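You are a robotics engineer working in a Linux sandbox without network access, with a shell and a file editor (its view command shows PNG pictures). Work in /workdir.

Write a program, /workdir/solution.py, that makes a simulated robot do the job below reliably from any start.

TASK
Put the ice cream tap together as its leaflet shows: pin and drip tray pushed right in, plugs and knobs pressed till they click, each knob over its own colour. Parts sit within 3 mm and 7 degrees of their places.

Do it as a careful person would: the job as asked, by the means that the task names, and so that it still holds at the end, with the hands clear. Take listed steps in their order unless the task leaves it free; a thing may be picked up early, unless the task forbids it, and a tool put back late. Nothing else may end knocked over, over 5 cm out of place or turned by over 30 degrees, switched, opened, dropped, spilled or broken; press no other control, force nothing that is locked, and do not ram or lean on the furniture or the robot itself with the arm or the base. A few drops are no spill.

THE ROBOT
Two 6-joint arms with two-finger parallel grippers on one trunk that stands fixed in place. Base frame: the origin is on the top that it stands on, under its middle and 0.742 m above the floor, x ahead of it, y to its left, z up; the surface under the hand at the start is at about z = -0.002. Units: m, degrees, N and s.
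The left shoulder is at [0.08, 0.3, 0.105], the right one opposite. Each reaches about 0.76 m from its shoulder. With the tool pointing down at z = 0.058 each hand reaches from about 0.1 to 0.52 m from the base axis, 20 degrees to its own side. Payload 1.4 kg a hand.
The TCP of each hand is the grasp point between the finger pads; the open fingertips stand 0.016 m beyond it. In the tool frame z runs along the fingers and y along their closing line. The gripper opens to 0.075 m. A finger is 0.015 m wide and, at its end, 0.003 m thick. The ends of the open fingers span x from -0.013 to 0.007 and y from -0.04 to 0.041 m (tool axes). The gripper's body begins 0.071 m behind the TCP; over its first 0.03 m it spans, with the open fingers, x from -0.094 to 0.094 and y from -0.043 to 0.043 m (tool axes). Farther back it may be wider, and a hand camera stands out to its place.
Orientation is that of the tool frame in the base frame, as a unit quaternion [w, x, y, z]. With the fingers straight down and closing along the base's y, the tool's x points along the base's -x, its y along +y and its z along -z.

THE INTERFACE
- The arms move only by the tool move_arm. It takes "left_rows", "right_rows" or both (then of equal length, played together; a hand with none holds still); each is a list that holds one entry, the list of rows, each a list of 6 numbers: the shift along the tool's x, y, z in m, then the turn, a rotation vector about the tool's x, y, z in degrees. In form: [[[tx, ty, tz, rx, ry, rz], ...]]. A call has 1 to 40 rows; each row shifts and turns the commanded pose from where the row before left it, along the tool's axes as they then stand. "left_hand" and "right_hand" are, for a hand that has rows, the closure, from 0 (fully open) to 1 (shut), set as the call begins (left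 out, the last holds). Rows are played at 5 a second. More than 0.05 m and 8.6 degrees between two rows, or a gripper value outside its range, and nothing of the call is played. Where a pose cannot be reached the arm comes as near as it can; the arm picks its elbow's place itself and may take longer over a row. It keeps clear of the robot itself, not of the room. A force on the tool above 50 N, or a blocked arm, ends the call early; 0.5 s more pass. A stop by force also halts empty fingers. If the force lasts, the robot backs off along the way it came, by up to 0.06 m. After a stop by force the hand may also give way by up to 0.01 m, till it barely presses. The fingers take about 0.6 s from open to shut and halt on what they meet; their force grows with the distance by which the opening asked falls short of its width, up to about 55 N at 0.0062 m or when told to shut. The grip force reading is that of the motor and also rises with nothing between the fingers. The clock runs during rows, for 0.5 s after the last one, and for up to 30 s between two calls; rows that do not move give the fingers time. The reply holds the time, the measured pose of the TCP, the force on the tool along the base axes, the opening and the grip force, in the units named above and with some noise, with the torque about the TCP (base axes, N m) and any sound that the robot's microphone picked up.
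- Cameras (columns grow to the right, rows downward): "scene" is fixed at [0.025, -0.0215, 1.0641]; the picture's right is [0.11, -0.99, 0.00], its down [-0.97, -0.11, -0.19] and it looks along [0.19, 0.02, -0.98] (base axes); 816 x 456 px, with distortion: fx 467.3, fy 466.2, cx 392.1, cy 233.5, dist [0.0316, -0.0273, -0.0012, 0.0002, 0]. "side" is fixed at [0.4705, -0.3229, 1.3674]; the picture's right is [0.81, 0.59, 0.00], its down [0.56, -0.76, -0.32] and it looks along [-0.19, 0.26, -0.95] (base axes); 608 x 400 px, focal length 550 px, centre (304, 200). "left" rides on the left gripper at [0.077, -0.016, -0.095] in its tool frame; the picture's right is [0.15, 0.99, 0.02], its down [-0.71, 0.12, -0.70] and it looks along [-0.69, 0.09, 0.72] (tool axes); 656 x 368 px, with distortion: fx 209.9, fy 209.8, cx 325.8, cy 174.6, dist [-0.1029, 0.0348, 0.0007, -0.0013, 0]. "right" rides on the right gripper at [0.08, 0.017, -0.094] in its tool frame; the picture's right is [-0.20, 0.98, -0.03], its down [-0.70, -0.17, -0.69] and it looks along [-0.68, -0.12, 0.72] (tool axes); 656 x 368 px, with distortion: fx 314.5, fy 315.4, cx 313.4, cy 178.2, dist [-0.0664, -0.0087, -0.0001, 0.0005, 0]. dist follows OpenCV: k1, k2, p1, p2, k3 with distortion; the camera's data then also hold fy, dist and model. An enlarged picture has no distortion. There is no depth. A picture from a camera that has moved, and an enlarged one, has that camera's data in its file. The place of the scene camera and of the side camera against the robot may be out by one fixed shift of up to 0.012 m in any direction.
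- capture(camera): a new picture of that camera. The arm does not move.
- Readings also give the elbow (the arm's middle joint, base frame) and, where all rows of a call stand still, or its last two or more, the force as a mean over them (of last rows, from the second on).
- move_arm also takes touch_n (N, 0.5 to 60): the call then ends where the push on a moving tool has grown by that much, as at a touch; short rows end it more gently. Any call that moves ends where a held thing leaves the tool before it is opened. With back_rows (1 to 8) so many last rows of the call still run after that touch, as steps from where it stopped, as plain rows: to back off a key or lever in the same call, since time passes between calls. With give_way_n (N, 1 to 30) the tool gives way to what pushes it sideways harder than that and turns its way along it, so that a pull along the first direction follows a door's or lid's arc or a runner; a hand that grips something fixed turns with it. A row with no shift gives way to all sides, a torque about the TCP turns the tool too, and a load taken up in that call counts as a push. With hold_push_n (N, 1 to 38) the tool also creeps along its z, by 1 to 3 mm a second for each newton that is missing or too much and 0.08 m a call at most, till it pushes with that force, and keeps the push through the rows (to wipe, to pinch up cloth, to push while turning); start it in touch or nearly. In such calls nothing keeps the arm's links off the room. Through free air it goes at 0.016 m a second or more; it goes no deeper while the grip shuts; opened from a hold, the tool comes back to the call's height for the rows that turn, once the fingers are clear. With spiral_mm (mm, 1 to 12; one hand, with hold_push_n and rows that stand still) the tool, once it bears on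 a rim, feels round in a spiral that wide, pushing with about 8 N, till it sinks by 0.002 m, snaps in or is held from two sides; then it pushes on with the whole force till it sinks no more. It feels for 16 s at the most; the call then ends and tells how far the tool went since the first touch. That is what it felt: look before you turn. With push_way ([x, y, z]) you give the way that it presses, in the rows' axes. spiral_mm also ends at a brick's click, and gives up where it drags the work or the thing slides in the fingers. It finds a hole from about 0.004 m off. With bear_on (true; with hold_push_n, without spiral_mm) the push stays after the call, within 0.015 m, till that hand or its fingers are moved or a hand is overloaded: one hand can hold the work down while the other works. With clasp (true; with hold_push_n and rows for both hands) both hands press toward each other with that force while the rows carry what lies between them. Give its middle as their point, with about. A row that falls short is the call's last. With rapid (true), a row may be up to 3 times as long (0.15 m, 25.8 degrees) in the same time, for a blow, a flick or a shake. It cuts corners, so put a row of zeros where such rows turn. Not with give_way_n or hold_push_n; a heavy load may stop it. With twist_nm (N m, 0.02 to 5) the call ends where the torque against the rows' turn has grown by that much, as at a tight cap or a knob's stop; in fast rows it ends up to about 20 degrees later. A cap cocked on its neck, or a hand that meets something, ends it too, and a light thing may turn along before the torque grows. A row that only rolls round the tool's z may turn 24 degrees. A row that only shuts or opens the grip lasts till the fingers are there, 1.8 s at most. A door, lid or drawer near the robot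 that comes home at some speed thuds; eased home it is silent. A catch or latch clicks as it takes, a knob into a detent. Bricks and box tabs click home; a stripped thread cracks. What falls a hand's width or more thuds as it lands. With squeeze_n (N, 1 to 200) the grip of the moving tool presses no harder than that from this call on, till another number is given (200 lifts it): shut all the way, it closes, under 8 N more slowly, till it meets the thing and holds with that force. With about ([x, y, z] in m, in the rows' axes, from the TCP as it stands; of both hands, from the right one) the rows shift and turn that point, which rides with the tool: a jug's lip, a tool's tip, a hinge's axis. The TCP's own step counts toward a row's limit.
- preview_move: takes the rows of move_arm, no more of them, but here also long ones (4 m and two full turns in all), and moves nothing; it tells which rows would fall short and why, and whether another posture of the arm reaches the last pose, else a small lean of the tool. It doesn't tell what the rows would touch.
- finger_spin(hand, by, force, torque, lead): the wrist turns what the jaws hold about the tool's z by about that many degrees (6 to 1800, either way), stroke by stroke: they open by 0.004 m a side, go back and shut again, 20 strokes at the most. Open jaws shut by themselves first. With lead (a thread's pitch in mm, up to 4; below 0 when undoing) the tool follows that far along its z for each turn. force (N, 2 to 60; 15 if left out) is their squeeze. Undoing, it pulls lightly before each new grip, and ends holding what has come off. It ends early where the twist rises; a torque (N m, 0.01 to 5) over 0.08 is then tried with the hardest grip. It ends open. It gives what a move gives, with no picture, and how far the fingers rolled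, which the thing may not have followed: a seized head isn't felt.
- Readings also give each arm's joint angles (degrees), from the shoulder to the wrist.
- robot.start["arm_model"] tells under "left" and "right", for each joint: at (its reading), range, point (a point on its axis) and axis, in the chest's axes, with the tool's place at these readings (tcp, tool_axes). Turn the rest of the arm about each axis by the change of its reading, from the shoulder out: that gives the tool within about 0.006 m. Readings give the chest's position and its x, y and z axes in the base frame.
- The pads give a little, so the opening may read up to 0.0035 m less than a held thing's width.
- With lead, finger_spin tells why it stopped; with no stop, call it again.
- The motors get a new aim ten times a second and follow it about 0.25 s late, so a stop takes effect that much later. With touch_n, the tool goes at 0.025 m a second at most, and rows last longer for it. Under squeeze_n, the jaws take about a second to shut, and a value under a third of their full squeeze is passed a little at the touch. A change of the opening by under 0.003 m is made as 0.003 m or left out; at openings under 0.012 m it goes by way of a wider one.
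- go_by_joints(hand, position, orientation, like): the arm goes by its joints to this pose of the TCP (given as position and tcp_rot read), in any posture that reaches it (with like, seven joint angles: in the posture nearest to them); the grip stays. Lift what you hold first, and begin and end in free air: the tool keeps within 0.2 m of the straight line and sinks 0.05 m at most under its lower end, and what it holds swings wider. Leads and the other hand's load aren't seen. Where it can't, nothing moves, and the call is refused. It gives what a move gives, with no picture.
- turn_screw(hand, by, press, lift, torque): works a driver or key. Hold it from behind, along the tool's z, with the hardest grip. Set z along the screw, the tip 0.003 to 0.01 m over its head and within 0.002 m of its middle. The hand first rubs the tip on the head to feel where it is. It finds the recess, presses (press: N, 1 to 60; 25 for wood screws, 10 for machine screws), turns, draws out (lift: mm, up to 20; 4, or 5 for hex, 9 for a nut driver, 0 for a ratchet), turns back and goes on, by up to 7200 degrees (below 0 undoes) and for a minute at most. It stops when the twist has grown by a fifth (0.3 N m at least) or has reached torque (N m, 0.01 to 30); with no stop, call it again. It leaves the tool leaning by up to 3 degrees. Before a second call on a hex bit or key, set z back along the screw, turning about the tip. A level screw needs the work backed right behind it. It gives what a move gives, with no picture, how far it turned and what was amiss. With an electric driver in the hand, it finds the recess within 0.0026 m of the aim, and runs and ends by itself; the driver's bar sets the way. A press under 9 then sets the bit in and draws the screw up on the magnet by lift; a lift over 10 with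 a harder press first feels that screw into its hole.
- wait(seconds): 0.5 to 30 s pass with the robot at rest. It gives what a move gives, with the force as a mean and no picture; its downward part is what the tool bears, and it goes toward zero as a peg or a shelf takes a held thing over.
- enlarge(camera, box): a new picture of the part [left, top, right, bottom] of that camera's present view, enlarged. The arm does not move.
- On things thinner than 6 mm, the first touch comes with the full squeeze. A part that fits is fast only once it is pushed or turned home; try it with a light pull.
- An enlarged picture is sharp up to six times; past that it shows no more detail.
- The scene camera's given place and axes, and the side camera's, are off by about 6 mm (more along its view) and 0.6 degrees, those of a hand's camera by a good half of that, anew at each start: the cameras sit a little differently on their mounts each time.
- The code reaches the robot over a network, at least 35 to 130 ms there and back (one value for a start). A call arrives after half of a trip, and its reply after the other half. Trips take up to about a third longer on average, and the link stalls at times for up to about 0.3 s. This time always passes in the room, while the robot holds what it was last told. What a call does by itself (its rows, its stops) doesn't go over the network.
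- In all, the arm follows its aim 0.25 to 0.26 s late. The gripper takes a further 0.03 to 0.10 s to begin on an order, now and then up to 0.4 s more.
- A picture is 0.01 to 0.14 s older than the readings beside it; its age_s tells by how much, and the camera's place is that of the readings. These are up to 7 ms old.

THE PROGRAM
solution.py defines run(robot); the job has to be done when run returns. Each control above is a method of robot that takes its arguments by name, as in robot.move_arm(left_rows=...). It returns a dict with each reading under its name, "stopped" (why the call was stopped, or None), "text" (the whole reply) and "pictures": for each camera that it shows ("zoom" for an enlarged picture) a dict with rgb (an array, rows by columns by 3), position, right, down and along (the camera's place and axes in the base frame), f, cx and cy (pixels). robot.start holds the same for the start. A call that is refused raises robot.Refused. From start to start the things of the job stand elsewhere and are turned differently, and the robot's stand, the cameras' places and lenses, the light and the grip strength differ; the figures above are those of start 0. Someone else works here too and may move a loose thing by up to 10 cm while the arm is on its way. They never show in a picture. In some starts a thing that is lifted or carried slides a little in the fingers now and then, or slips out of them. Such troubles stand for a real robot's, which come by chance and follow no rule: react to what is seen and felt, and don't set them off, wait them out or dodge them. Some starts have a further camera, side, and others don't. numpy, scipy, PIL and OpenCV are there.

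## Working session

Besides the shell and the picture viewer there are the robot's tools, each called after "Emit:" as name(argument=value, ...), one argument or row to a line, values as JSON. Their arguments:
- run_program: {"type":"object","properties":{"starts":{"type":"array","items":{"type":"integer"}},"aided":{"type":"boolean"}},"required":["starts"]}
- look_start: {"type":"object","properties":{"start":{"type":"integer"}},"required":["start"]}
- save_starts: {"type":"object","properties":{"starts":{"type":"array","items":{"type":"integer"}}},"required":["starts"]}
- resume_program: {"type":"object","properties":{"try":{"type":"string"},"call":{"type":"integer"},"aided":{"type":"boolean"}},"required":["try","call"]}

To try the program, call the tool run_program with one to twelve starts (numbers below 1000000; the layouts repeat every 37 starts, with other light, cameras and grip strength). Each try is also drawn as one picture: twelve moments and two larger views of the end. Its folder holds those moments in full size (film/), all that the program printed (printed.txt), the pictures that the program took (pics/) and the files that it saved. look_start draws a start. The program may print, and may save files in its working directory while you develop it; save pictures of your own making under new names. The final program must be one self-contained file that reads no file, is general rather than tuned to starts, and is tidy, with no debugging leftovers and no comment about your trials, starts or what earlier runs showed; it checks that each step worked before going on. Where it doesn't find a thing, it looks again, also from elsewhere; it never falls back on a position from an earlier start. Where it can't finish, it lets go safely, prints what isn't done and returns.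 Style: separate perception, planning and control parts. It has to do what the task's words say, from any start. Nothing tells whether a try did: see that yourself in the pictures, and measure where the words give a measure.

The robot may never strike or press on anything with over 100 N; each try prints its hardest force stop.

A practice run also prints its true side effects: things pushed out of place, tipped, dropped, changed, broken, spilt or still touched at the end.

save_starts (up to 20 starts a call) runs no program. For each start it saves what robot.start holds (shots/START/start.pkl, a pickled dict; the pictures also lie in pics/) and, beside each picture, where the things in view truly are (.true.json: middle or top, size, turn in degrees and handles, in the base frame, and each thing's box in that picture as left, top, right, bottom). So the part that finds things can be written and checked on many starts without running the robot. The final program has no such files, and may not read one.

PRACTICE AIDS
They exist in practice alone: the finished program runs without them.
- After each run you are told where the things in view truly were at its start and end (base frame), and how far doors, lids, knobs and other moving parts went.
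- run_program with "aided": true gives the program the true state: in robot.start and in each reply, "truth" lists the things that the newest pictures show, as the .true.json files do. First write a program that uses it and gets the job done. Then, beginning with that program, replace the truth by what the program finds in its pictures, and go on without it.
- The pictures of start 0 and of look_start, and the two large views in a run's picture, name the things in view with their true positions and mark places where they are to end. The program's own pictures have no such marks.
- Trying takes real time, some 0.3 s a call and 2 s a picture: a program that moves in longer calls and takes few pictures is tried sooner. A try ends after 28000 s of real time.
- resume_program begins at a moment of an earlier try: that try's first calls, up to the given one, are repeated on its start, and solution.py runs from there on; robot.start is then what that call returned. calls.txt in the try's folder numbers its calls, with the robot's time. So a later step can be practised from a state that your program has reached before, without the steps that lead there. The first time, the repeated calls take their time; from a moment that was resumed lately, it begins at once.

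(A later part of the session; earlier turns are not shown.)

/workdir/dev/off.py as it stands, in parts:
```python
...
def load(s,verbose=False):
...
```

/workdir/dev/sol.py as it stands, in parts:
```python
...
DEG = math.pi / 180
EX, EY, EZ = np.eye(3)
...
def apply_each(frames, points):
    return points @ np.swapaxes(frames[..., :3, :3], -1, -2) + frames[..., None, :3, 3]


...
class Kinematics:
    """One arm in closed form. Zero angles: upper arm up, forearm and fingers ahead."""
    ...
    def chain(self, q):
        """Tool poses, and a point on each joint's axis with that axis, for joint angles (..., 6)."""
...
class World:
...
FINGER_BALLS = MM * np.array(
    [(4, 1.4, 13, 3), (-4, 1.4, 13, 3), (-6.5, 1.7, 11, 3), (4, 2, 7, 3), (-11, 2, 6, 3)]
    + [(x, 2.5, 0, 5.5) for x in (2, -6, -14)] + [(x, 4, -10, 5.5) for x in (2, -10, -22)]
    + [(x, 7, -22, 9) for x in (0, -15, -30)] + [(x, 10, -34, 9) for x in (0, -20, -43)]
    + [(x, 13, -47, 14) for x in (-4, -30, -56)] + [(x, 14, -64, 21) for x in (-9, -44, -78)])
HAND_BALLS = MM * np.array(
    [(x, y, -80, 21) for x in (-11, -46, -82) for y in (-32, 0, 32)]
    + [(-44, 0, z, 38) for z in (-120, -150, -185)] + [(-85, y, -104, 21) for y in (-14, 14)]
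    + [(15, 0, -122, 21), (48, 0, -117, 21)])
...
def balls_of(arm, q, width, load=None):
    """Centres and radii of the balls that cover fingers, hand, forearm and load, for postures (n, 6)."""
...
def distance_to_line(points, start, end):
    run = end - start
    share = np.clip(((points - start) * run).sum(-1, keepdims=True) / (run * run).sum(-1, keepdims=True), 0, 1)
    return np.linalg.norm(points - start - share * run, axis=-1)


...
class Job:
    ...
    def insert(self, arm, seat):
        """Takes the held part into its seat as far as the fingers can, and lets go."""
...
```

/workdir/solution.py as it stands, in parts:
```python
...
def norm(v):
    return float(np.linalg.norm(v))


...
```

View /workdir/tmp/m.png

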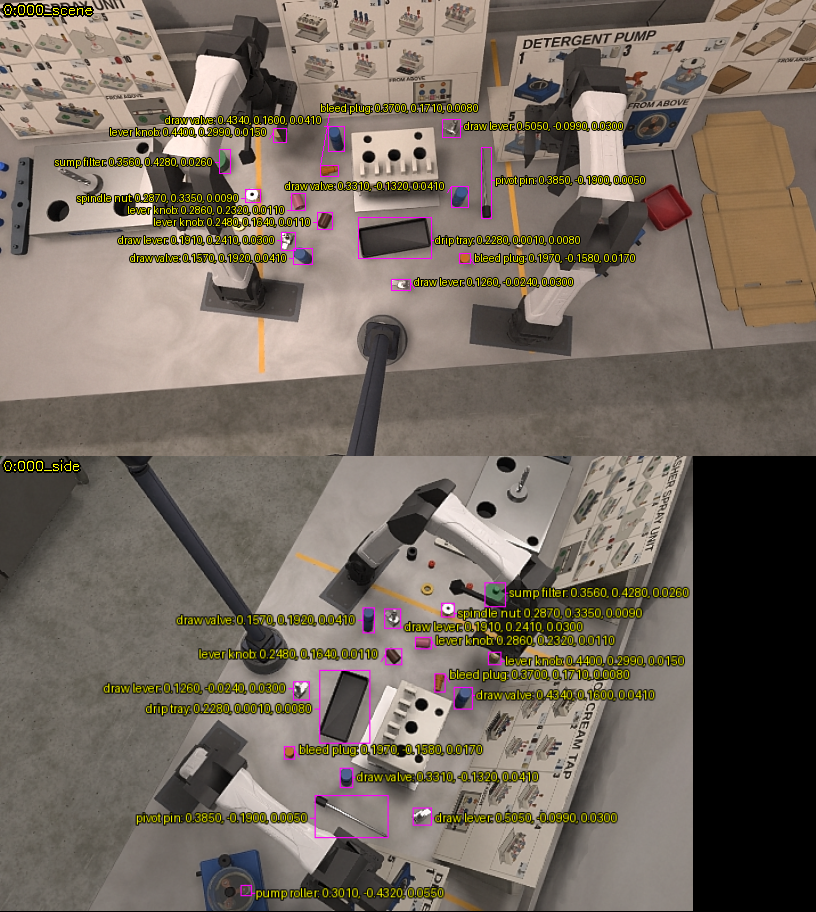

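```bash
cd /workdir && cat > tmp/sc.py <<'E'
import sys,pickle; sys.path.insert(0,'dev')
from sol import *
out,L,R=pickle.load(open('runs/014_start0/data.pkl','rb'))
KL=Kinematics.__new__(Kinematics);KL.__dict__=L;KR=Kinematics.__new__(Kinematics);KR.__dict__=R
print(L)
print(set(o[2] for o in out))
rows=[]
for i,(q0,q,why,qr) in enumerate(out):
    if why and 'body' in why:
        tool,p,_=KL.chain(q)
        rows.append((i,tool[:3,3],tool[:3,2],p[4],p[3],p[2]))
for r in rows[::3]: print(r[0],*[(x*1000).round().astype(int) if k!=1 else x.round(2) for k,x in enumerate(r[1:])])
E
python3 tmp/sc.py
```

```text
{'signs': array([-1.,  1.,  1.,  1.,  1., -1.]), 'low': array([-3.019, -1.536, -1.536, -1.536, -1.536, -2.059]), 'high': array([2.583, 2.059, 1.484, 1.536, 1.536, 2.059]), 'base': array([0.06 , 0.3  , 0.105]), 'shoulder': np.float64(0.0200009943583926), 'upper': np.float64(0.2640365158609752), 'fore': array([ 0.245, -0.   ,  0.06 ]), 'wrist': np.float64(0.07396897787371076), 'grip': array([0.044, 0.   , 0.166])}
{None, "the arm would meet the robot's body", 'joint 4 at its end (1 is at the shoulder)', 'joint 6 at its end (1 is at the shoulder)', 'joint 2 at its end (1 is at the shoulder)', 'joint 5 at its end (1 is at the shoulder)', 'the arm would meet the other arm', 'joint 1 at its end (1 is at the shoulder)'}
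0 [ 51 -17 171] [-0.22 -0.3  -0.93] [ 55   8 341] [ 56  32 411] [ 60 280 369]
6 [76 32 64] [ 0.24 -0.2  -0.95] [ 44  23 233] [ 45  37 305] [ 59 281 369]
12 [118  49  72] [ 0.55  0.14 -0.82] [ 28 -18 203] [ 26 -36 275] [ 50 202 357]
17 [ 69  18 110] [ 0.44  0.01 -0.9 ] [ 17 -21 269] [ 16 -27 343] [ 49 222 363]
20 [  81 -185   41] [ 0.61 -0.43 -0.66] [ -56 -135  134] [ -49 -109  203] [ 10 114 305]
23 [107 -51  30] [ 0.27 -0.68 -0.69] [ 42  30 167] [ 45  81 220] [ 59 285 369]
26 [70 50 95] [-0.22  0.07 -0.97] [ 81   3 260] [ 82  -4 334] [ 64 246 367]
33 [ 97  44 175] [ 0.58 -0.59 -0.56] [-27 108 275] [-13 140 340] [ 91 370 351]
36 [  57 -184   58] [ 0.39 -0.71 -0.59] [ 18 -79 189] [ 24 -24 238] [ 49 198 356]
41 [ 18 -42 139] [-0.33  0.01 -0.94] [ 54 -82 303] [ 54 -82 376] [ 58 168 344]
48 [176 -63  56] [ 0.46 -0.81 -0.36] [125  71 152] [106 137 179] [ 61 298 368]
52 [148  79 110] [ 0.69 -0.33 -0.64] [  7  99 208] [ 11 114 280] [ 72 346 360]
59 [ 81 -16  55] [-0.01 -0.35 -0.94] [126  48 208] [120  72 277] [ 60 300 368]
65 [34  4 76] [-0.14  0.28 -0.95] [101 -43 227] [104 -65 298] [ 74 180 349]
71 [59 91 97] [ 0.11 -0.18 -0.98] [ 38  78 268] [ 39  91 340] [ 64 341 362]
75 [21 85 23] [-0.68  0.28 -0.68] [165  53 110] [183  11 169] [112 178 344]
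79 [ 62 126  29] [-0.33  0.58 -0.74] [ 85   1 145] [ 89 -46 202] [ 71 164 342]
84 [ 91 -38 185] [ 0.25 -0.52 -0.82] [ 13  24 325] [ 19  60 389] [ 61 308 368]
87 [93 39 61] [ 0.22 -0.24 -0.95] [ 15  66 212] [ 18  80 285] [ 63 315 367]
91 [ 11 105  79] [-0.02  0.01 -1.  ] [ 39  67 245] [ 39  67 319] [ 61 314 367]
97 [ 84 -16  31] [-0.67 -0.11 -0.74] [174 -28 177] [178 -39 250] [101 181 347]
101 [56 60 92] [-0.35  0.12 -0.93] [ 88   3 251] [ 90  -9 324] [ 66 238 366]
109 [ 69 -15  65] [-0.08 -0.68 -0.73] [121 112 169] [106 158 225] [ 39 364 354]
112 [ 71 209  87] [-0.2   0.07 -0.98] [ 76 164 253] [ 77 157 327] [ 47 407 336]
115 [ 35 169  94] [-0.57 -0.34 -0.75] [162 198 206] [173 186 278] [  2 358 349]
119 [155 255  49] [-0.   -0.02 -1.  ] [194 279 215] [194 279 289] [-52 317 333]
122 [111 246  53] [-0.72  0.19 -0.66] [261 216 131] [312 195 181] [147 264 358]
126 [172 294 120] [ 0.26  0.22 -0.94] [160 228 279] [155 232 353] [-48 378 320]
129 [105 246   8] [-0.4   0.52 -0.75] [212 177 124] [249 147 180] [115 256 364]
133 [ 97 386 115] [ 0.12  0.2  -0.97] [108 382 286] [ 99 367 358] [-23 157 293]
136 [ 37 212  96] [-0.05  0.14 -0.99] [ 63 150 255] [ 63 140 328] [ 58 392 344]
139 [131 170  31] [-0.44 -0.75 -0.5 ] [222 308  77] [273 311 130] [161 305 356]
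144 [164 290 115] [-0.07 -0.16 -0.99] [192 356 271] [200 360 344] [-32 261 340]
147 [ 91 225  19] [-0.63  0.43 -0.64] [218 135  93] [257  95 141] [152 203 343]
150 [177 324  93] [ 0.16 -0.1  -0.98] [144 383 251] [142 381 325] [-38 204 317]
153 [ 82 215 110] [ 0.02 -0.08 -1.  ] [ 67 186 279] [ 67 192 352] [ 51 441 314]
156 [191 332  53] [ 0.03 -0.3  -0.95] [226 399 208] [235 404 281] [ 30 282 363]
162 [ 67 200 137] [-0.14 -0.44 -0.89] [ 50 260 298] [ 58 293 364] [109 504 235]
166 [138 248  47] [-0.3  -0.76 -0.58] [220 349 160] [267 363 216] [ 75 305 369]
169 [ 97 148  51] [ 0.15  0.61 -0.78] [ 67  13 153] [ 68 -33 212] [ 63 179 349]
182 [ -8 -57 287] [-0.13 -0.75 -0.65] [  5  40 428] [ 16  96 476] [ 64 318 366]
```

```bash
cd /workdir && cat > tmp/sc.py <<'E'
import sys,pickle; sys.path.insert(0,'dev')
from sol import *
from scipy.optimize import least_squares
out,L,R=pickle.load(open('runs/014_start0/data.pkl','rb'))
KL=Kinematics.__new__(Kinematics);KL.__dict__=L;KR=Kinematics.__new__(Kinematics);KR.__dict__=R
st=pickle.load(open('shots/0/start.pkl','rb'))
W=World(st);A,B=W.arms
body=[(i,o) for i,o in enumerate(out) if o[2] and 'body' in o[2]]
oth=[(i,o) for i,o in enumerate(out) if o[2] and 'other' in o[2]]
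def feats(q):
    c,r=balls_of(A,q[None],0.075);c=c[0]
    pole=np.hypot(c[:,0],c[:,1])-r
    base=KL.base;el=KL.chain(q)[1][2]
    ob=(distance_to_line(c,base*[1,1,0],base)-r)[:-6]
    up=(distance_to_line(c,base,el)-r)[:-6]
    o2=(distance_to_line(c,base*[1,-1,0],base*[1,-1,1])-r)
    return [(round(x.min()*1000),int(x.argmin())) for x in (pole,ob,up,o2)]
if __name__=='__main__':
    print(len(FINGER_BALLS)*2,len(HAND_BALLS))
    for i,o in body: print(i,feats(o[1]),end=' | ' if i%2 else '\n')
E
python3 tmp/sc.py
```

```text
46 16
0 [(-5, 49), (246, 62), (202, 62), (250, 22)]
1 [(-13, 49), (209, 62), (189, 62), (248, 22)] | 4 [(11, 63), (237, 20), (229, 57), (243, 45)]
6 [(-6, 63), (157, 62), (151, 62), (240, 45)]
8 [(1, 62), (225, 20), (210, 20), (249, 43)]
11 [(-15, 53), (218, 43), (204, 43), (235, 22)] | 12 [(-22, 63), (168, 62), (127, 62), (232, 58)]
14 [(25, 63), (237, 20), (226, 57), (240, 43)]
15 [(16, 59), (168, 43), (168, 43), (273, 22)] | 17 [(-28, 63), (227, 62), (186, 62), (212, 45)] | 18 [(41, 44), (181, 62), (182, 62), (225, 22)]
19 [(23, 24), (199, 62), (121, 62), (208, 45)] | 20 [(-36, 66), (365, 62), (250, 62), (68, 13)]
21 [(19, 63), (189, 61), (190, 61), (254, 45)] | 22 [(18, 61), (233, 0), (192, 20), (213, 63)]
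23 [(-3, 63), (200, 62), (207, 62), (211, 22)] | 24 [(-9, 19), (193, 45), (182, 45), (283, 20)]
25 [(-3, 45), (161, 57), (160, 57), (277, 24)] | 26 [(-11, 45), (187, 62), (146, 62), (237, 22)]
27 [(-20, 63), (341, 45), (234, 57), (252, 0)] | 29 [(-9, 63), (203, 43), (195, 62), (246, 22)] | 33 [(4, 54), (141, 62), (127, 62), (327, 22)] | 34 [(-10, 62), (223, 20), (202, 21), (285, 40)]
35 [(-12, 65), (334, 43), (241, 57), (136, 20)] | 36 [(-21, 64), (343, 57), (267, 57), (82, 24)]
37 [(-6, 21), (246, 57), (223, 57), (266, 1)] | 38 [(-16, 45), (128, 62), (125, 62), (282, 22)]
41 [(3, 65), (266, 62), (146, 62), (168, 22)] | 42 [(-7, 43), (197, 61), (197, 61), (269, 45)]
43 [(26, 62), (218, 20), (214, 20), (227, 45)] | 48 [(48, 62), (190, 57), (183, 57), (222, 23)]
50 [(24, 34), (188, 62), (180, 62), (211, 22)]
51 [(43, 62), (155, 20), (155, 20), (302, 43)] | 52 [(30, 59), (127, 62), (113, 62), (298, 22)]
53 [(-1, 61), (255, 20), (201, 20), (256, 43)] | 57 [(2, 44), (150, 62), (150, 62), (252, 45)] | 59 [(-14, 62), (225, 20), (216, 57), (241, 23)] | 61 [(100, 45), (43, 62), (43, 62), (373, 45)] | 63 [(-10, 62), (281, 57), (245, 57), (158, 24)] | 65 [(9, 61), (247, 20), (197, 20), (217, 43)] | 66 [(20, 23), (118, 57), (118, 57), (304, 24)]
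70 [(23, 62), (167, 22), (158, 22), (303, 43)]
71 [(7, 45), (111, 62), (96, 62), (314, 22)] | 72 [(-13, 64), (213, 62), (135, 62), (234, 22)]
74 [(1, 61), (269, 20), (225, 57), (234, 45)]
75 [(10, 62), (150, 22), (153, 20), (286, 64)] | 76 [(16, 64), (98, 23), (51, 62), (324, 64)]
77 [(23, 22), (156, 45), (156, 45), (299, 21)] | 79 [(10, 58), (143, 23), (141, 62), (219, 64)] | 80 [(-34, 64), (228, 62), (226, 62), (179, 45)]
81 [(-32, 65), (213, 62), (118, 62), (215, 54)] | 84 [(-28, 63), (258, 62), (219, 62), (247, 2)]
85 [(-2, 43), (233, 62), (154, 62), (218, 45)] | 86 [(-22, 64), (138, 62), (96, 62), (249, 64)]
87 [(-14, 54), (179, 43), (179, 43), (267, 22)] | 89 [(-24, 65), (320, 43), (186, 62), (217, 2)] | 90 [(26, 62), (255, 17), (162, 62), (192, 45)]
91 [(-4, 45), (157, 20), (154, 62), (296, 45)] | 94 [(19, 43), (194, 62), (179, 62), (230, 45)]
96 [(-35, 63), (234, 20), (219, 20), (228, 45)]
97 [(44, 45), (246, 62), (229, 43), (188, 22)] | 98 [(-45, 64), (231, 62), (183, 62), (218, 22)]
99 [(7, 61), (297, 20), (242, 57), (286, 23)] | 101 [(-8, 52), (182, 62), (143, 62), (241, 22)] | 105 [(134, 23), (80, 22), (88, 21), (379, 23)] | 108 [(65, 45), (62, 62), (62, 62), (372, 24)]
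109 [(0, 62), (164, 57), (162, 57), (247, 23)] | 110 [(154, 68), (53, 43), (53, 43), (498, 68)]
111 [(106, 64), (58, 43), (52, 62), (356, 64)] | 112 [(113, 22), (59, 34), (59, 34), (393, 22)]
113 [(-3, 64), (69, 62), (51, 62), (319, 64)] | 114 [(181, 45), (59, 34), (59, 34), (453, 59)]
115 [(127, 42), (66, 20), (55, 62), (390, 45)] | 116 [(141, 45), (95, 23), (73, 62), (392, 45)]
117 [(314, 68), (71, 0), (79, 62), (595, 62)] | 119 [(198, 62), (58, 20), (58, 20), (483, 62)] | 120 [(142, 45), (66, 62), (47, 62), (429, 52)]
121 [(130, 22), (53, 40), (53, 40), (426, 22)] | 122 [(219, 62), (42, 0), (65, 0), (472, 43)]
123 [(132, 45), (88, 23), (96, 62), (376, 64)] | 125 [(175, 68), (61, 34), (61, 34), (529, 68)] | 126 [(224, 63), (83, 34), (35, 62), (488, 45)]
127 [(197, 68), (65, 17), (65, 17), (552, 68)] | 128 [(173, 52), (59, 40), (59, 40), (425, 22)]
129 [(140, 62), (32, 0), (62, 17), (423, 62)] | 130 [(241, 68), (73, 62), (47, 62), (591, 68)]
132 [(186, 45), (78, 23), (76, 62), (432, 45)]
133 [(103, 68), (74, 62), (31, 62), (446, 68)] | 134 [(197, 62), (54, 17), (54, 17), (461, 62)]
135 [(241, 68), (84, 62), (37, 62), (581, 43)] | 136 [(94, 45), (63, 0), (65, 5), (395, 45)]
137 [(223, 43), (66, 62), (38, 62), (465, 45)] | 138 [(289, 68), (56, 23), (62, 23), (635, 68)]
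139 [(200, 0), (58, 20), (77, 20), (443, 23)] | 140 [(187, 62), (62, 20), (62, 20), (469, 43)]
141 [(239, 68), (52, 62), (51, 62), (517, 24)] | 144 [(208, 68), (62, 5), (62, 5), (523, 62)]
145 [(144, 44), (63, 11), (63, 11), (417, 45)] | 146 [(241, 66), (56, 40), (55, 62), (524, 45)]
147 [(163, 44), (55, 0), (50, 62), (387, 64)] | 148 [(95, 45), (60, 20), (60, 20), (396, 45)]
149 [(251, 68), (68, 0), (33, 62), (519, 43)] | 150 [(152, 68), (55, 20), (55, 20), (500, 68)]
151 [(250, 0), (54, 62), (49, 62), (482, 23)] | 152 [(127, 22), (59, 37), (44, 62), (428, 22)]
153 [(131, 58), (70, 28), (34, 62), (421, 22)] | 154 [(35, 64), (89, 23), (58, 62), (248, 64)]
155 [(184, 68), (62, 20), (62, 20), (537, 68)] | 156 [(229, 68), (62, 62), (43, 62), (582, 68)]
158 [(78, 64), (55, 0), (67, 5), (336, 64)]
160 [(126, 22), (56, 40), (56, 40), (435, 20)]
162 [(142, 22), (55, 34), (55, 34), (459, 22)]
164 [(200, 68), (63, 62), (44, 62), (551, 68)]
165 [(90, 64), (88, 62), (53, 62), (298, 64)] | 166 [(248, 24), (58, 43), (54, 43), (524, 24)]
167 [(320, 68), (80, 23), (91, 23), (663, 68)] | 168 [(75, 64), (99, 0), (68, 62), (331, 64)]
169 [(13, 63), (131, 23), (75, 62), (233, 64)] | 170 [(-12, 63), (293, 62), (237, 62), (261, 1)]
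178 [(246, 68), (48, 62), (46, 62), (551, 43)]
182 [(-32, 55), (270, 62), (218, 62), (284, 0)]
190 [(258, 68), (48, 62), (49, 62), (561, 62)]
353 [(80, 66), (404, 57), (267, 57), (96, 24)] | 
```

```bash
cd /workdir && cat > tmp/sc2.py <<'E'
import sys; sys.path.insert(0,'tmp')
from sc import *
def seg(a,b,n=25): return a[:,None]+np.linspace(0,1,n)[:,None]*(b-a)[:,None]
Q=np.array([o[1] for i,o in body]);I=np.array([i for i,o in body])
T,P,_=KL.chain(Q)
f=np.array([[x[0] for x in feats(q)] for q in Q])
sel=(f[:,1]>105)&(f[:,2]>100)
print(sel.sum())
def pt(v,T): return apply_each(T,np.array([v]))[:,0]
def res(p,T=T[sel],P=P[sel],full=False):
    c=np.array([p[0],0,0]);a=c+EZ*p[1];b=c+EZ*p[2]
    h=seg(pt([p[4],0,p[5]],T),pt([p[6],0,p[7]],T))
    d1=distance_to_line(h,a,b).min(1)-p[3]
    d2=distance_to_line(seg(P[:,2],P[:,3]),a,b).min(1)-p[8]
    d3=distance_to_line(seg(P[:,3],P[:,4]),a,b).min(1)-p[9]
    return np.array([d1,d2,d3]).T if full else np.min([d1,d2,d3],0)
best=None
rng=np.random.default_rng(0)
for k in range(30):
    p0=np.array([0,0,.12,.09,0,0,-.044,-.166,.1,.1])+rng.normal(0,.02,10)
    s=least_squares(res,p0,loss='soft_l1',f_scale=.002)
    if best is None or s.cost<best.cost: best=s
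print(best.x*1000,best.cost);print((res(best.x)*1000).round(1))
for t,p,r in list(zip(T[sel],P[sel],res(best.x)))[:60]: print((t[:3,3]*1000).round(),(p[4]*1000).round(),round(r*1000), round(np.hypot(*t[:2,3])*1000))
E
python3 tmp/sc2.py
```

```text
64
[  63.825   12.266  298.735   20.537 -110.524   76.988  135.95  -240.275   36.949    2.427] 0.0016456253190602515
[-13.7  -2.4  -0.2  -5.6   1.6  -7.7  -3.1 -14.   22.6 -15.7  18.5   0.5   9.1  14.3 -27.7   6.2  18.1  10.1   0.5  62.3  27.1 -12.6   5.4  37.6   0.1   3.6 -16.6  -6.6  -1.9  -3.4  28.4  -5.7  50.7  42.1 -14.1  -4.5
  -8.6  -0.5 -16.2  14.5  46.    0.7  -5.9  -6.6  28.6 -15.5  -7.7 -15.8  -8.1 -12.   11.   -0.1   0.2  -1.1   6.3  -2.2  20.4   0.2  -5.   -0.3   9.5  79.4  46.3  36.4]
[ 51. -17. 171.] [ 55.   8. 341.] -14 54
[ 28. -15. 157.] [ 59.  21. 322.] -2 32
[197.   4.  52.] [ 64.  14. 161.] 0 197
[76. 32. 64.] [ 44.  23. 233.] -6 82
[133.  22.  65.] [112.  -0. 235.] 2 135
[73. 16. 83.] [ 52.   8. 254.] -8 75
[118.  49.  72.] [ 28. -18. 203.] -3 127
[173.  -8.  52.] [ 78.  19. 193.] -14 173
[144.  59.  90.] [ 12.  71. 199.] 23 156
[ 69.  18. 110.] [ 17. -21. 269.] -16 72
[ 85. -15.  35.] [150.  16. 191.] 18 86
[56. 19. 38.] [204. -28. 111.] 0 59
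[  81. -185.   41.] [ -56. -135.  134.] 9 202
[121.   8.  89.] [  1.  74. 193.] 14 121
[121.  43.  40.] [ 73. -44. 182.] -28 128
[107. -51.  30.] [ 42.  30. 167.] 6 119
[ 56.  33. 120.] [ 46.  59. 289.] 18 65
[118. -10.  93.] [ 46. 110. 192.] 10 119
[70. 50. 95.] [ 81.   3. 260.] 1 86
[ 13. -99. 279.] [-31.  15. 400.] 62 100
[174.  27.  71.] [ 20.  42. 147.] 27 176
[ 97.  44. 175.] [-27. 108. 275.] -13 106
[120.  19. 160.] [ 51.  49. 315.] 5 122
[  39. -113.   48.] [-58. -84. 187.] 38 120
[  57. -184.   58.] [ 18. -79. 189.] 0 192
[ 60. -35. 221.] [-13. 102. 297.] 4 69
[70. 41. 95.] [ 44.  61. 264.] -17 81
[ 18. -42. 139.] [ 54. -82. 303.] -7 45
[59. 20. 88.] [ 35.  81. 247.] -2 62
[57. 13. 53.] [116.  13. 214.] -3 59
[176. -63.  56.] [125.  71. 152.] 28 187
[ 22. -36.  64.] [181.   5. 117.] -6 42
[51. 65. 55.] [111.  87. 215.] 51 82
[148.  79. 110.] [  7.  99. 208.] 42 167
[ 90.   3. 157.] [ 80.  -3. 328.] -14 90
[85.  1. 61.] [ 61.  48. 224.] -4 85
[ 81. -16.  55.] [126.  48. 208.] -9 82
[  91. -108.  116.] [104.   7. 243.] -1 141
[34.  4. 76.] [101. -43. 227.] -16 34
[29. 43. 35.] [ 98. 149. 151.] 14 52
[ 32.  61. 122.] [ 90.  74. 283.] 46 69
[ 46.  14. 135.] [ 37. -23. 303.] 1 48
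[ 63. -22. 156.] [ 76.  -7. 327.] -6 67
[21. 85. 23.] [165.  53. 110.] -7 87
[122.  71.  39.] [ 70.  67. 203.] 29 141
[ 62. 126.  29.] [ 85.   1. 145.] -16 141
[ 90. -78.  69.] [  5. -23. 208.] -8 119
[ 75.  29. 104.] [ 17. -43. 249.] -16 80
[ 91. -38. 185.] [ 13.  24. 325.] -8 99
[ 46.   5. 130.] [ 80. -30. 295.] -12 47
[93. 39. 61.] [ 15.  66. 212.] 11 101
[ 39. -60. 196.] [-26. -42. 354.] 0 71
[ 47.   3. 101.] [168. -46. 212.] 0 47
[ 11. 105.  79.] [ 39.  67. 245.] -1 106
[67. 27. 64.] [111.  22. 230.] 6 73
[ 27.   2. 105.] [ 15.  14. 276.] -2 27
[ 84. -16.  31.] [174. -28. 177.] 20 86
[ 49. -41. 147.] [ -2. -15. 309.] 0 64
[ 81. -42. 276.] [ 48.  74. 398.] -5 92
[56. 60. 92.] [ 88.   3. 251.] 0 82
```

```bash
cd /workdir && cat > tmp/sc2.py <<'E'
import sys; sys.path.insert(0,'tmp')
from sc import *
Q=np.array([o[1] for i,o in body]);I=np.array([i for i,o in body])
f=np.array([[x[0] for x in feats(q)] for q in Q])
sel=(f[:,1]>105)&(f[:,2]>100)
C,Rr=balls_of(A,Q[sel],0.075)
def res(p,full=False):
    r=Rr.copy();r[63]=p[6];r[64]=p[7];r[65:]=p[8];r[62]=p[9];r[46:62]+=p[10]
    d=np.abs(C-[p[0],p[1],0])-[p[2],p[3],p[4]]
    d=np.linalg.norm(np.maximum(d,0),axis=2)+np.minimum(d.max(2),0)-p[5]-r
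    return (d.min(1),d.argmin(1)) if full else np.r_[d.min(1),0.05*(p[6:]-[.04,.04,.03,.021,0])]
best=None
rng=np.random.default_rng(0)
for k in range(40):
    p0=np.array([0,0,.02,.02,.3,.01,.04,.04,.03,.021,0])+rng.normal(0,1,11)*[.03,.03,.01,.01,.1,.01,.01,.01,.01,.005,.005]
    s=least_squares(res,p0,loss='soft_l1',f_scale=.003)
    if best is None or s.cost<best.cost: best=s
print(best.x*1000,best.cost);d,k=res(best.x,True);print([(round(a*1000),int(b)) for a,b in zip(d,k)])
E
python3 tmp/sc2.py; sed -n 1,60p runs/014_start0/solution.py | head -5; grep -n "def run" -A48 runs/014_start0/solution.py | tail -52
```

```text
[  22.197   15.785   99.519 -819.767  446.012  803.685   16.608   21.111   31.117   19.059  -17.081] 0.0004629538276107021
[(-4, 44), (-4, 56), (-5, 57), (-5, 21), (0, 62), (1, 64), (-7, 65), (-4, 56), (0, 20), (4, 21), (-2, 43), (0, 66), (-1, 66), (10, 43), (2, 22), (-2, 56), (0, 22), (0, 21), (1, 45), (0, 63), (12, 53), (3, 22), (13, 52), (8, 66), (1, 65), (12, 37), (-1, 21), (13, 66), (1, 43), (-4, 57), (-3, 62), (1, 57), (1, 43), (-1, 22), (4, 62), (4, 55), (11, 55), (0, 57), (4, 65), (11, 33), (-4, 43), (-2, 43), (-3, 21), (1, 62), (-3, 20), (-6, 65), (-3, 64), (-2, 65), (-5, 56), (-4, 20), (7, 20), (-1, 62), (0, 21), (0, 45), (-3, 55), (-3, 57), (-14, 65), (1, 64), (8, 14), (-4, 20), (-1, 45), (11, 57), (5, 55), (4, 66)]
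import os
os.environ['OMP_NUM_THREADS']=os.environ['OPENBLAS_NUM_THREADS']='1'
import copy
import functools
import itertools
2478-    o = job.world.overview
2479-    job.world.overview = slim(job.world).overview
--
2536:def run(robot):
2537-    cv2.setNumThreads(1)
2538-    os.makedirs('dbg', exist_ok=True)
2539-    H.f, H.t0, robot = open('dbg/log.txt', 'w'), time.time(), Wrapped(robot)
2540-    try:
2541-        if H.opts.get('resume') and robot.start['t'] > 1:
2542-            job = undump(H.opts['resume'])
2543-            H.n = int(os.path.basename(H.opts['resume'])[:4])
2544-            for d in job.drivers.values(): d.robot = robot
2545-            job.robot = robot
2546-            for old, new in zip(sum(job.steps, []), sum(leaflet_steps(job.world.flavours), [])):
2547-                old.__dict__.update({k: v for k, v in new.__dict__.items() if k not in old.__dict__ or k not in ('part', 'done', 'clicked')})
2548-            if 'left_position' in robot.start: job.world.note(robot.start)
2549-            try:
2550-                job.assemble(); job.clear_hands()
2551-            except Setback as e:
2552-                log('SETBACK', e); print('Setback:', e)
2553-                if H.opts.get('go', 1): job.work()
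2554-        else:
2555-            _run(robot)
2556-    except SystemExit:
2557-        pass
2558-    except Exception:
2559-        log(traceback.format_exc()); print(traceback.format_exc().strip().split("\n")[-1])
2560-    log('END real %.0f cpu %.0f pics %d' % (time.time() - H.t0, time.process_time(), H.pics))
2561-
2562-def _run(robot):
2563-    import re
2564-    job = Job(robot); w = job.world; arm, other = w.arms; d = job.drivers[arm]; K = arm.kinematics
2565-    job.begin(); rng = np.random.default_rng(0); out = []
2566-    def preview(qs):
2567-        P = K.forward(qs)
2568-        rows = [(twist_between(a, b) / [1, 1, 1, DEG, DEG, DEG]).tolist() for a, b in zip([d.aim] + list(P), P)]
2569-        return robot.robot.preview_move(left_rows=[rows])['text']
2570-    def first(t):
2571-        m = re.search(r'row (\d+): ([^;]*)', t)
2572-        return (int(m.group(1)), m.group(2)) if m else (None, None)
2573-    def probe(goal):
2574-        q0 = d.aimed; s = np.arange(1, 41) / 40
2575-        t = preview(q0 + s[:, None] * (goal - q0)); n, why = first(t)
2576-        if len(out) < 6: log(t[:600])
2577-        if n is None: out.append((q0, goal, None, other.q)); return
2578-        if n > 1:
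2579-            s = np.r_[np.linspace(0, s[n - 2], 31)[1:], np.linspace(s[n - 2], s[n - 1], 11)[1:]]
2580-            m, why2 = first(preview(q0 + s[:, None] * (goal - q0)))
2581-            n, why = (m, why2) if m else (40, why)
2582-        out.append((q0, q0 + s[n - 1] * (goal - q0), why, other.q))
2583-    def goal_near(c, sd):
2584-        while True:
```

```bash
cd /workdir && cat > tmp/sc2.py <<'E'
import sys; sys.path.insert(0,'tmp')
from sc import *
Q=np.array([o[1] for i,o in body]);I=np.array([i for i,o in body])
f=np.array([[x[0] for x in feats(q)] for q in Q])
sel=(f[:,1]>105)&(f[:,2]>100)
# occupancy of free space: for all free postures, min clearance at grid points
free=np.vstack([o[0]+np.linspace(0.5,1,12)[:,None]*(o[1]-o[0]) for o in out])
C,Rr=balls_of(A,free,0.075)
Rr[63]=.025;Rr[64:]=.025
ims=[]
for z in (0.03,0.08,0.13,0.18,0.23,0.28,0.33,0.40):
    g=np.stack(np.meshgrid(np.arange(.15,-.15,-.002),np.arange(.15,-.15,-.002),[z],indexing='ij'),-1)[:,:,0]
    d=np.min([cKDTree(C[:,Rr==r].reshape(-1,3)).query(g)[0]-r for r in np.unique(Rr)],0)
    im=cv2.applyColorMap(np.clip((d+.02)/.08*255,0,255).astype(np.uint8),cv2.COLORMAP_TURBO);im[d<0]//=3
    im=cv2.resize(im,None,fx=2,fy=2);cv2.drawMarker(im,(150,150),(255,255,255));cv2.putText(im,str(z),(3,14),0,.5,(255,255,255));ims.append(im)
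cv2.imwrite('tmp/m.png',np.vstack([np.hstack(ims[:4]),np.hstack(ims[4:])]))
E
python3 tmp/sc2.py
```

```text
(no output)
```

View /workdir/tmp/m.png

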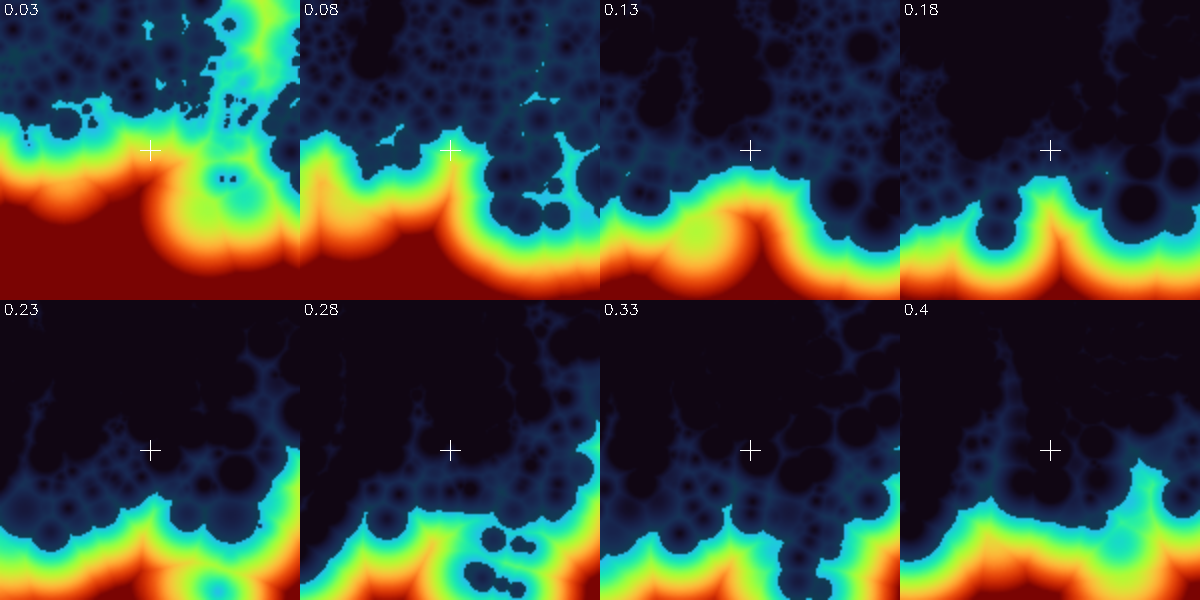

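```bash
cd /workdir && cat > tmp/sc2.py <<'E'
import sys; sys.path.insert(0,'tmp')
from sc import *
Q=np.array([o[1] for i,o in body]);I=np.array([i for i,o in body])
f=np.array([[x[0] for x in feats(q)] for q in Q])
sel=(f[:,1]>105)&(f[:,2]>100)
C,Rr=balls_of(A,Q[sel],0.075)
def res(p,full=False):
    r=Rr.copy();r[63]=p[6];r[64]=p[7];r[65:]=p[8];r[62]=p[9];r[46:62]+=p[10]
    d=distance_to_line(C,np.array([p[0],p[1],0]),np.array([p[2],p[3],.5]))-p[4]-r
    e=np.stack([np.hypot(C[...,0]-p[0],C[...,1]-p[1])-p[5],C[...,2]-p[11]],-1)
    e=np.linalg.norm(np.maximum(e,0),axis=2)+np.minimum(e.max(2),0)-r
    d=np.hstack([d,e])
    return (d.min(1),d.argmin(1)) if full else np.r_[d.min(1),0.05*(p[6:11]-[.04,.04,.03,.021,0])]
best=None
rng=np.random.default_rng(0)
for k in range(40):
    p0=np.array([0,0,-.1,0,.03,.06,.04,.04,.03,.021,0,.03])+rng.normal(0,1,12)*[.02,.02,.05,.03,.01,.01,.01,.01,.01,.005,.005,.05]
    s=least_squares(res,p0,loss='soft_l1',f_scale=.003)
    if best is None or s.cost<best.cost: best=s
print(best.x*1000,best.cost);d,k=res(best.x,True);print([(round(a*1000),int(b)) for a,b in zip(d,k)])
E
python3 tmp/sc2.py
```

```text
[  25.853   -7.9   -193.932   32.49    27.473  231.185   40.005   68.355   30.013   17.671   -1.553   -3.696] 0.0007721953849949744
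[(8, 45), (-2, 24), (1, 131), (-7, 43), (-2, 62), (2, 52), (2, 44), (-2, 62), (11, 59), (-1, 43), (1, 23), (-11, 91), (3, 114), (8, 43), (1, 62), (-12, 43), (-8, 22), (-1, 45), (-3, 45), (5, 45), (-2, 57), (-2, 45), (1, 62), (-2, 64), (3, 64), (-5, 54), (0, 45), (-3, 23), (0, 43), (2, 62), (9, 62), (3, 5), (13, 62), (28, 58), (0, 62), (1, 44), (-3, 62), (-9, 62), (3, 23), (-10, 23), (-7, 62), (0, 43), (-5, 62), (-19, 114), (7, 22), (-6, 70), (0, 64), (-14, 44), (5, 45), (2, 23), (-12, 54), (2, 45), (9, 23), (-2, 44), (2, 23), (-1, 61), (4, 69), (-3, 43), (20, 62), (-3, 45), (3, 0), (-5, 43), (17, 43), (31, 92)]
```

```bash
cd /workdir && cat > tmp/sc2.py <<'E'
import sys; sys.path.insert(0,'tmp')
from sc import *
Q=np.array([o[1] for i,o in body]);I=np.array([i for i,o in body])
f=np.array([[x[0] for x in feats(q)] for q in Q])
C,Rr=balls_of(A,Q,0.075)
for i,c,ff in zip(I,C,f):
    k=(c[:,2]-Rr).argmin()
    if c[k,2]-Rr[k]<.035: print(i,ff,k,(c[k]*1000).round(),round((c[k,2]-Rr[k])*1000))
E
python3 tmp/sc2.py; for s in "0 248" "5 342" "5 403" "7 346"; do set -- $s; grep "^$2 " runs/013_start$1/dbg/calls.txt | grep -o "\(left\|right\)[_ ]\(joint angles\|position\|width\): [^|]*" | tr '\n' ' '; echo; done
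```

```text
4 [ 11 237 229 243] 62 [66. 23. 15.] -6
14 [ 25 237 226 240] 0 [178.  28.  32.] 29
18 [ 41 181 182 225] 0 [115. -28.  10.] 7
19 [ 23 199 121 208] 22 [148. -39.   6.] -15
20 [-36 365 250  68] 45 [ -27. -157.   20.] -1
21 [ 19 189 190 254] 62 [20. 92. 50.] 29
22 [ 18 233 192 213] 23 [109.  22.   7.] 4
23 [ -3 200 207 211] 23 [ 80. -50.  -1.] -4
29 [ -9 203 195 246] 45 [70. 63. 41.] 20
35 [-12 334 241 136] 24 [ 39. -78.  26.] 23
36 [-21 343 267  82] 0 [  88. -167.   36.] 33
43 [ 26 218 214 227] 1 [75. 46. 34.] 31
48 [ 48 190 183 222] 62 [67. 16. 30.] 9
50 [ 24 188 180 211] 20 [ 97. -18.  34.] 13
51 [ 43 155 155 302] 1 [ 52. 102.  37.] 34
59 [-14 225 216 241] 1 [79. 16. 29.] 26
66 [ 20 118 118 304] 1 [31. 63. -1.] -4
75 [ 10 150 153 286] 45 [124.  46.  -2.] -23
77 [ 23 156 156 299] 1 [117.  33.  25.] 22
79 [ 10 143 141 219] 1 [ 77. 112.  -7.] -10
86 [-22 138  96 249] 45 [77. 37. 28.] 7
87 [-14 179 179 267] 24 [83. 71. 37.] 34
97 [ 44 246 229 188] 0 [ 99. -43.   4.] 1
105 [134  80  88 379] 45 [191. 146.  45.] 24
109 [  0 164 162 247] 1 [53.  3. 32.] 29
111 [106  58  52 356] 45 [111. 196.  18.] -3
113 [ -3  69  51 319] 24 [ 75. 176.  11.] 8
116 [141  95  73 392] 1 [151. 213.  14.] 11
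117 [314  71  79 595] 45 [243. 386.  33.] 12
119 [198  58  58 483] 1 [140. 291.  35.] 32
122 [219  42  65 472] 45 [205. 187.  30.] 9
123 [132  88  96 376] 1 [165. 206.  12.] 9
129 [140  32  62 423] 24 [112. 225. -27.] -30
130 [241  73  47 591] 1 [ 68. 423.  26.] 23
132 [186  78  76 432] 1 [164. 243.  -7.] -10
139 [200  58  77 443] 22 [150. 273. -12.] -33
140 [187  62  62 469] 0 [134. 255.  25.] 22
141 [239  52  51 517] 0 [192. 256.  37.] 34
147 [163  55  50 387] 22 [200. 205.  -3.] -24
151 [250  54  49 482] 22 [218. 294. -28.] -49
154 [ 35  89  58 248] 45 [54. 96.  4.] -17
156 [229  62  43 582] 1 [179. 363.  29.] 26
158 [ 78  55  67 336] 24 [ 48. 180.  24.] 21
165 [ 90  88  53 298] 24 [ 61. 192.   9.] 6
166 [248  58  54 524] 0 [156. 253.  10.] 7
167 [320  80  91 663] 1 [ 31. 439.  14.] 11
169 [ 13 131  75 233] 45 [27. 59. 50.] 29
178 [246  48  46 551] 24 [203. 263.   4.] 1
190 [258  48  49 561] 1 [171. 343. -37.] -40
353 [ 80 404 267  96] 62 [ 204. -104.   47.] 26
left_position: [0.0685, 0.129, 0.0313]  left_width: 0.0461  left_joint angles: [60.8, -23.1, 0.0, 147.4, 57.1, 78.5, 98.0]  right_position: [0.2738, -0.391, 0.2939]  right_width: 0.0749  right_joint angles: [-23.0, -24.4, 0.0, 89.3, 73.9, 90.5, 1.8]  
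left_position: [0.0851, 0.1229, 0.0295]  left_width: 0.0408  left_joint angles: [108.9, -21.3, 0.0, 147.4, 54.6, 103.4, -96.4]  right_position: [0.269, -0.3933, 0.2931]  right_width: 0.075  right_joint angles: [-24.3, -25.1, 0.0, 89.8, 74.1, 89.9, 0.6]  
left_position: [0.084, 0.1219, 0.0232]  left_width: 0.0408  left_joint angles: [109.0, -20.6, 0.0, 148.5, 52.4, 103.2, -95.5]  right_position: [0.2596, -0.0537, 0.1376]  right_width: 0.075  right_joint angles: [48.0, 4.0, 0.0, 96.8, 75.8, 98.8, 105.7]  
left_position: [0.4507, 0.032, 0.1841]  left_width: 0.0357  left_joint angles: [15.6, 22.0, 0.0, 91.4, 19.0, 32.4, 33.2]  right_position: [0.4489, -0.0467, 0.1444]  right_width: 0.0  right_joint angles: [34.8, 27.7, 0.0, 67.2, 58.5, 101.0, 24.4]  
```

```bash
cd /workdir && cat > tmp/sc2.py <<'E'
import sys; sys.path.insert(0,'tmp')
from sc import *
for r in ([60.8, -23.1, 0.0, 147.4, 57.1, 78.5, 98.0],[108.9, -21.3, 0.0, 147.4, 54.6, 103.4, -96.4],[109.0, -20.6, 0.0, 148.5, 52.4, 103.2, -95.5]):
    q=(np.array(r)[KL.USED]-KL.ZERO)*KL.signs*DEG
    print(feats(q), (q/DEG).round()); c,R=balls_of(A,q[None],.075); print((c[0][[0,22,45,62,63,64]]*1000).round().tolist())
E
python3 tmp/sc2.py
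```

```text
[(57, 62), (72, 22), (75, 22), (355, 62)] [-61. -23.  57.  57. -12. -98.]
[[39.0, 157.0, 21.0], [110.0, 222.0, 81.0], [172.0, 140.0, 76.0], [30.0, 72.0, 149.0], [133.0, 168.0, 185.0], [134.0, 167.0, 259.0]]
[(72, 20), (79, 45), (84, 45), (364, 20)] [-109.  -21.   57.   55.   13.   96.]
[[75.0, 85.0, 16.0], [-20.0, 113.0, 72.0], [24.0, 206.0, 76.0], [145.0, 108.0, 152.0], [9.0, 152.0, 181.0], [9.0, 151.0, 255.0]]
[(72, 20), (81, 45), (87, 45), (363, 20)] [-109.  -21.   58.   52.   13.   96.]
[[74.0, 84.0, 10.0], [-20.0, 111.0, 66.0], [22.0, 205.0, 69.0], [145.0, 109.0, 145.0], [9.0, 152.0, 175.0], [9.0, 151.0, 249.0]]
```

```bash
cd /workdir && cat > tmp/sc2.py <<'E'
import sys; sys.path.insert(0,'tmp')
from sc import *
Q=np.array([o[1] for i,o in body]+[(np.array(r)[KL.USED]-KL.ZERO)*KL.signs*DEG for r in ([60.8, -23.1, 0.0, 147.4, 57.1, 78.5, 98.0],[108.9, -21.3, 0.0, 147.4, 54.6, 103.4, -96.4])])
C,Rr=balls_of(A,Q,0.075);P=KL.chain(Q)[1]
def box(C,c,h):
    d=np.abs(C-c)-h
    return np.linalg.norm(np.maximum(d,0),axis=2)+np.minimum(d.max(2),0)
P0=np.array([0,0,-.15,0,.04, .07,.03, .04,.04,.03,.021,0,0, .05,.11,.05,.055,.04, .0])
def res(p,full=False):
    r=Rr.copy();r[63]=p[7];r[64]=p[8];r[65:]=p[9];r[62]=p[10];r[46:62]+=p[11];r[[20,21,22,43,44,45]]+=p[12]
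    d=[distance_to_line(C,np.array([p[0],p[1],0]),np.array([p[2],p[3],.5]))-p[4]-r]
    d.append(box(C,[p[18],0,0],[p[5],p[5],p[6]])-r)
    d.append(box(C,[.06,.3,0],p[13:16])-r)
    d.append((distance_to_line(C,KL.base*[1,1,0],KL.base)-p[16]-r)[:,:63])
    d.append((distance_to_line(C,P[:,1:2],P[:,2:3])-p[17]-r)[:,:63])
    m=np.array([x.min(1) for x in d]);k=np.array([x.argmin(1) for x in d])
    return (m.min(0),m.argmin(0),k[m.argmin(0),range(len(Q))]) if full else np.r_[m.min(0),0.1*(p-P0)]
best=None
rng=np.random.default_rng(0)
for k in range(25):
    s=least_squares(res,P0+rng.normal(0,.012,len(P0)),loss='soft_l1',f_scale=.003)
    if best is None or s.cost<best.cost: best=s
print(best.x*1000,best.cost);d,g,k=res(best.x,True)
for G in range(5): print(G,[(round(a*1000),int(b)) for a,b in zip(d[g==G],k[g==G])])
E
python3 tmp/sc2.py
```

```text
[  25.879    4.534 -185.881    5.659   29.047  195.95    -9.325   35.439   61.223   28.505   12.337   -5.745   -5.071   34.253   97.821   55.485   39.276   40.888    1.837] 0.0012840855081693342
0 [(7, 45), (-6, 24), (6, 62), (-7, 43), (-1, 62), (2, 52), (5, 44), (7, 62), (10, 59), (0, 40), (0, 23), (-8, 24), (0, 66), (10, 43), (-1, 62), (-8, 43), (-7, 22), (1, 45), (-2, 45), (3, 52), (-2, 57), (0, 45), (2, 62), (-4, 64), (5, 64), (-5, 54), (-1, 42), (-4, 23), (-1, 40), (4, 62), (9, 62), (7, 28), (11, 23), (28, 58), (1, 62), (0, 40), (-1, 62), (-6, 62), (7, 62), (-15, 23), (-4, 62), (-1, 45), (-2, 41), (-2, 62), (8, 22), (-6, 22), (0, 57), (-11, 44), (4, 45), (-1, 23), (-9, 57), (-11, 54), (-1, 45), (10, 23), (-6, 42), (-2, 23), (2, 40), (8, 24), (-2, 43), (18, 62), (-2, 45), (1, 0), (0, 64), (11, 52), (-13, 46), (12, 40)]
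1 [(-5, 45), (38, 23)]
2 [(4, 23), (-6, 19), (2, 45), (7, 0), (-4, 23), (5, 0), (-2, 23), (-2, 24), (-8, 0), (1, 23), (2, 0), (2, 11), (-2, 23), (-2, 0), (-9, 23), (4, 1), (1, 23), (1, 24), (13, 23), (-2, 16), (-3, 42)]
3 []
4 [(1, 62), (11, 62), (-4, 40), (1, 34), (-1, 34), (1, 17), (7, 62), (-2, 35), (3, 34), (-7, 62), (5, 17), (-2, 40), (2, 62), (-10, 62), (-3, 17), (-9, 62), (4, 5), (-7, 62), (6, 20), (4, 62), (3, 5), (5, 5), (0, 34), (-10, 62), (-1, 17), (9, 62), (-1, 34), (-7, 62), (6, 17), (-5, 62), (-2, 35), (-1, 34), (-3, 62), (4, 43), (-2, 62), (1, 62)]
```

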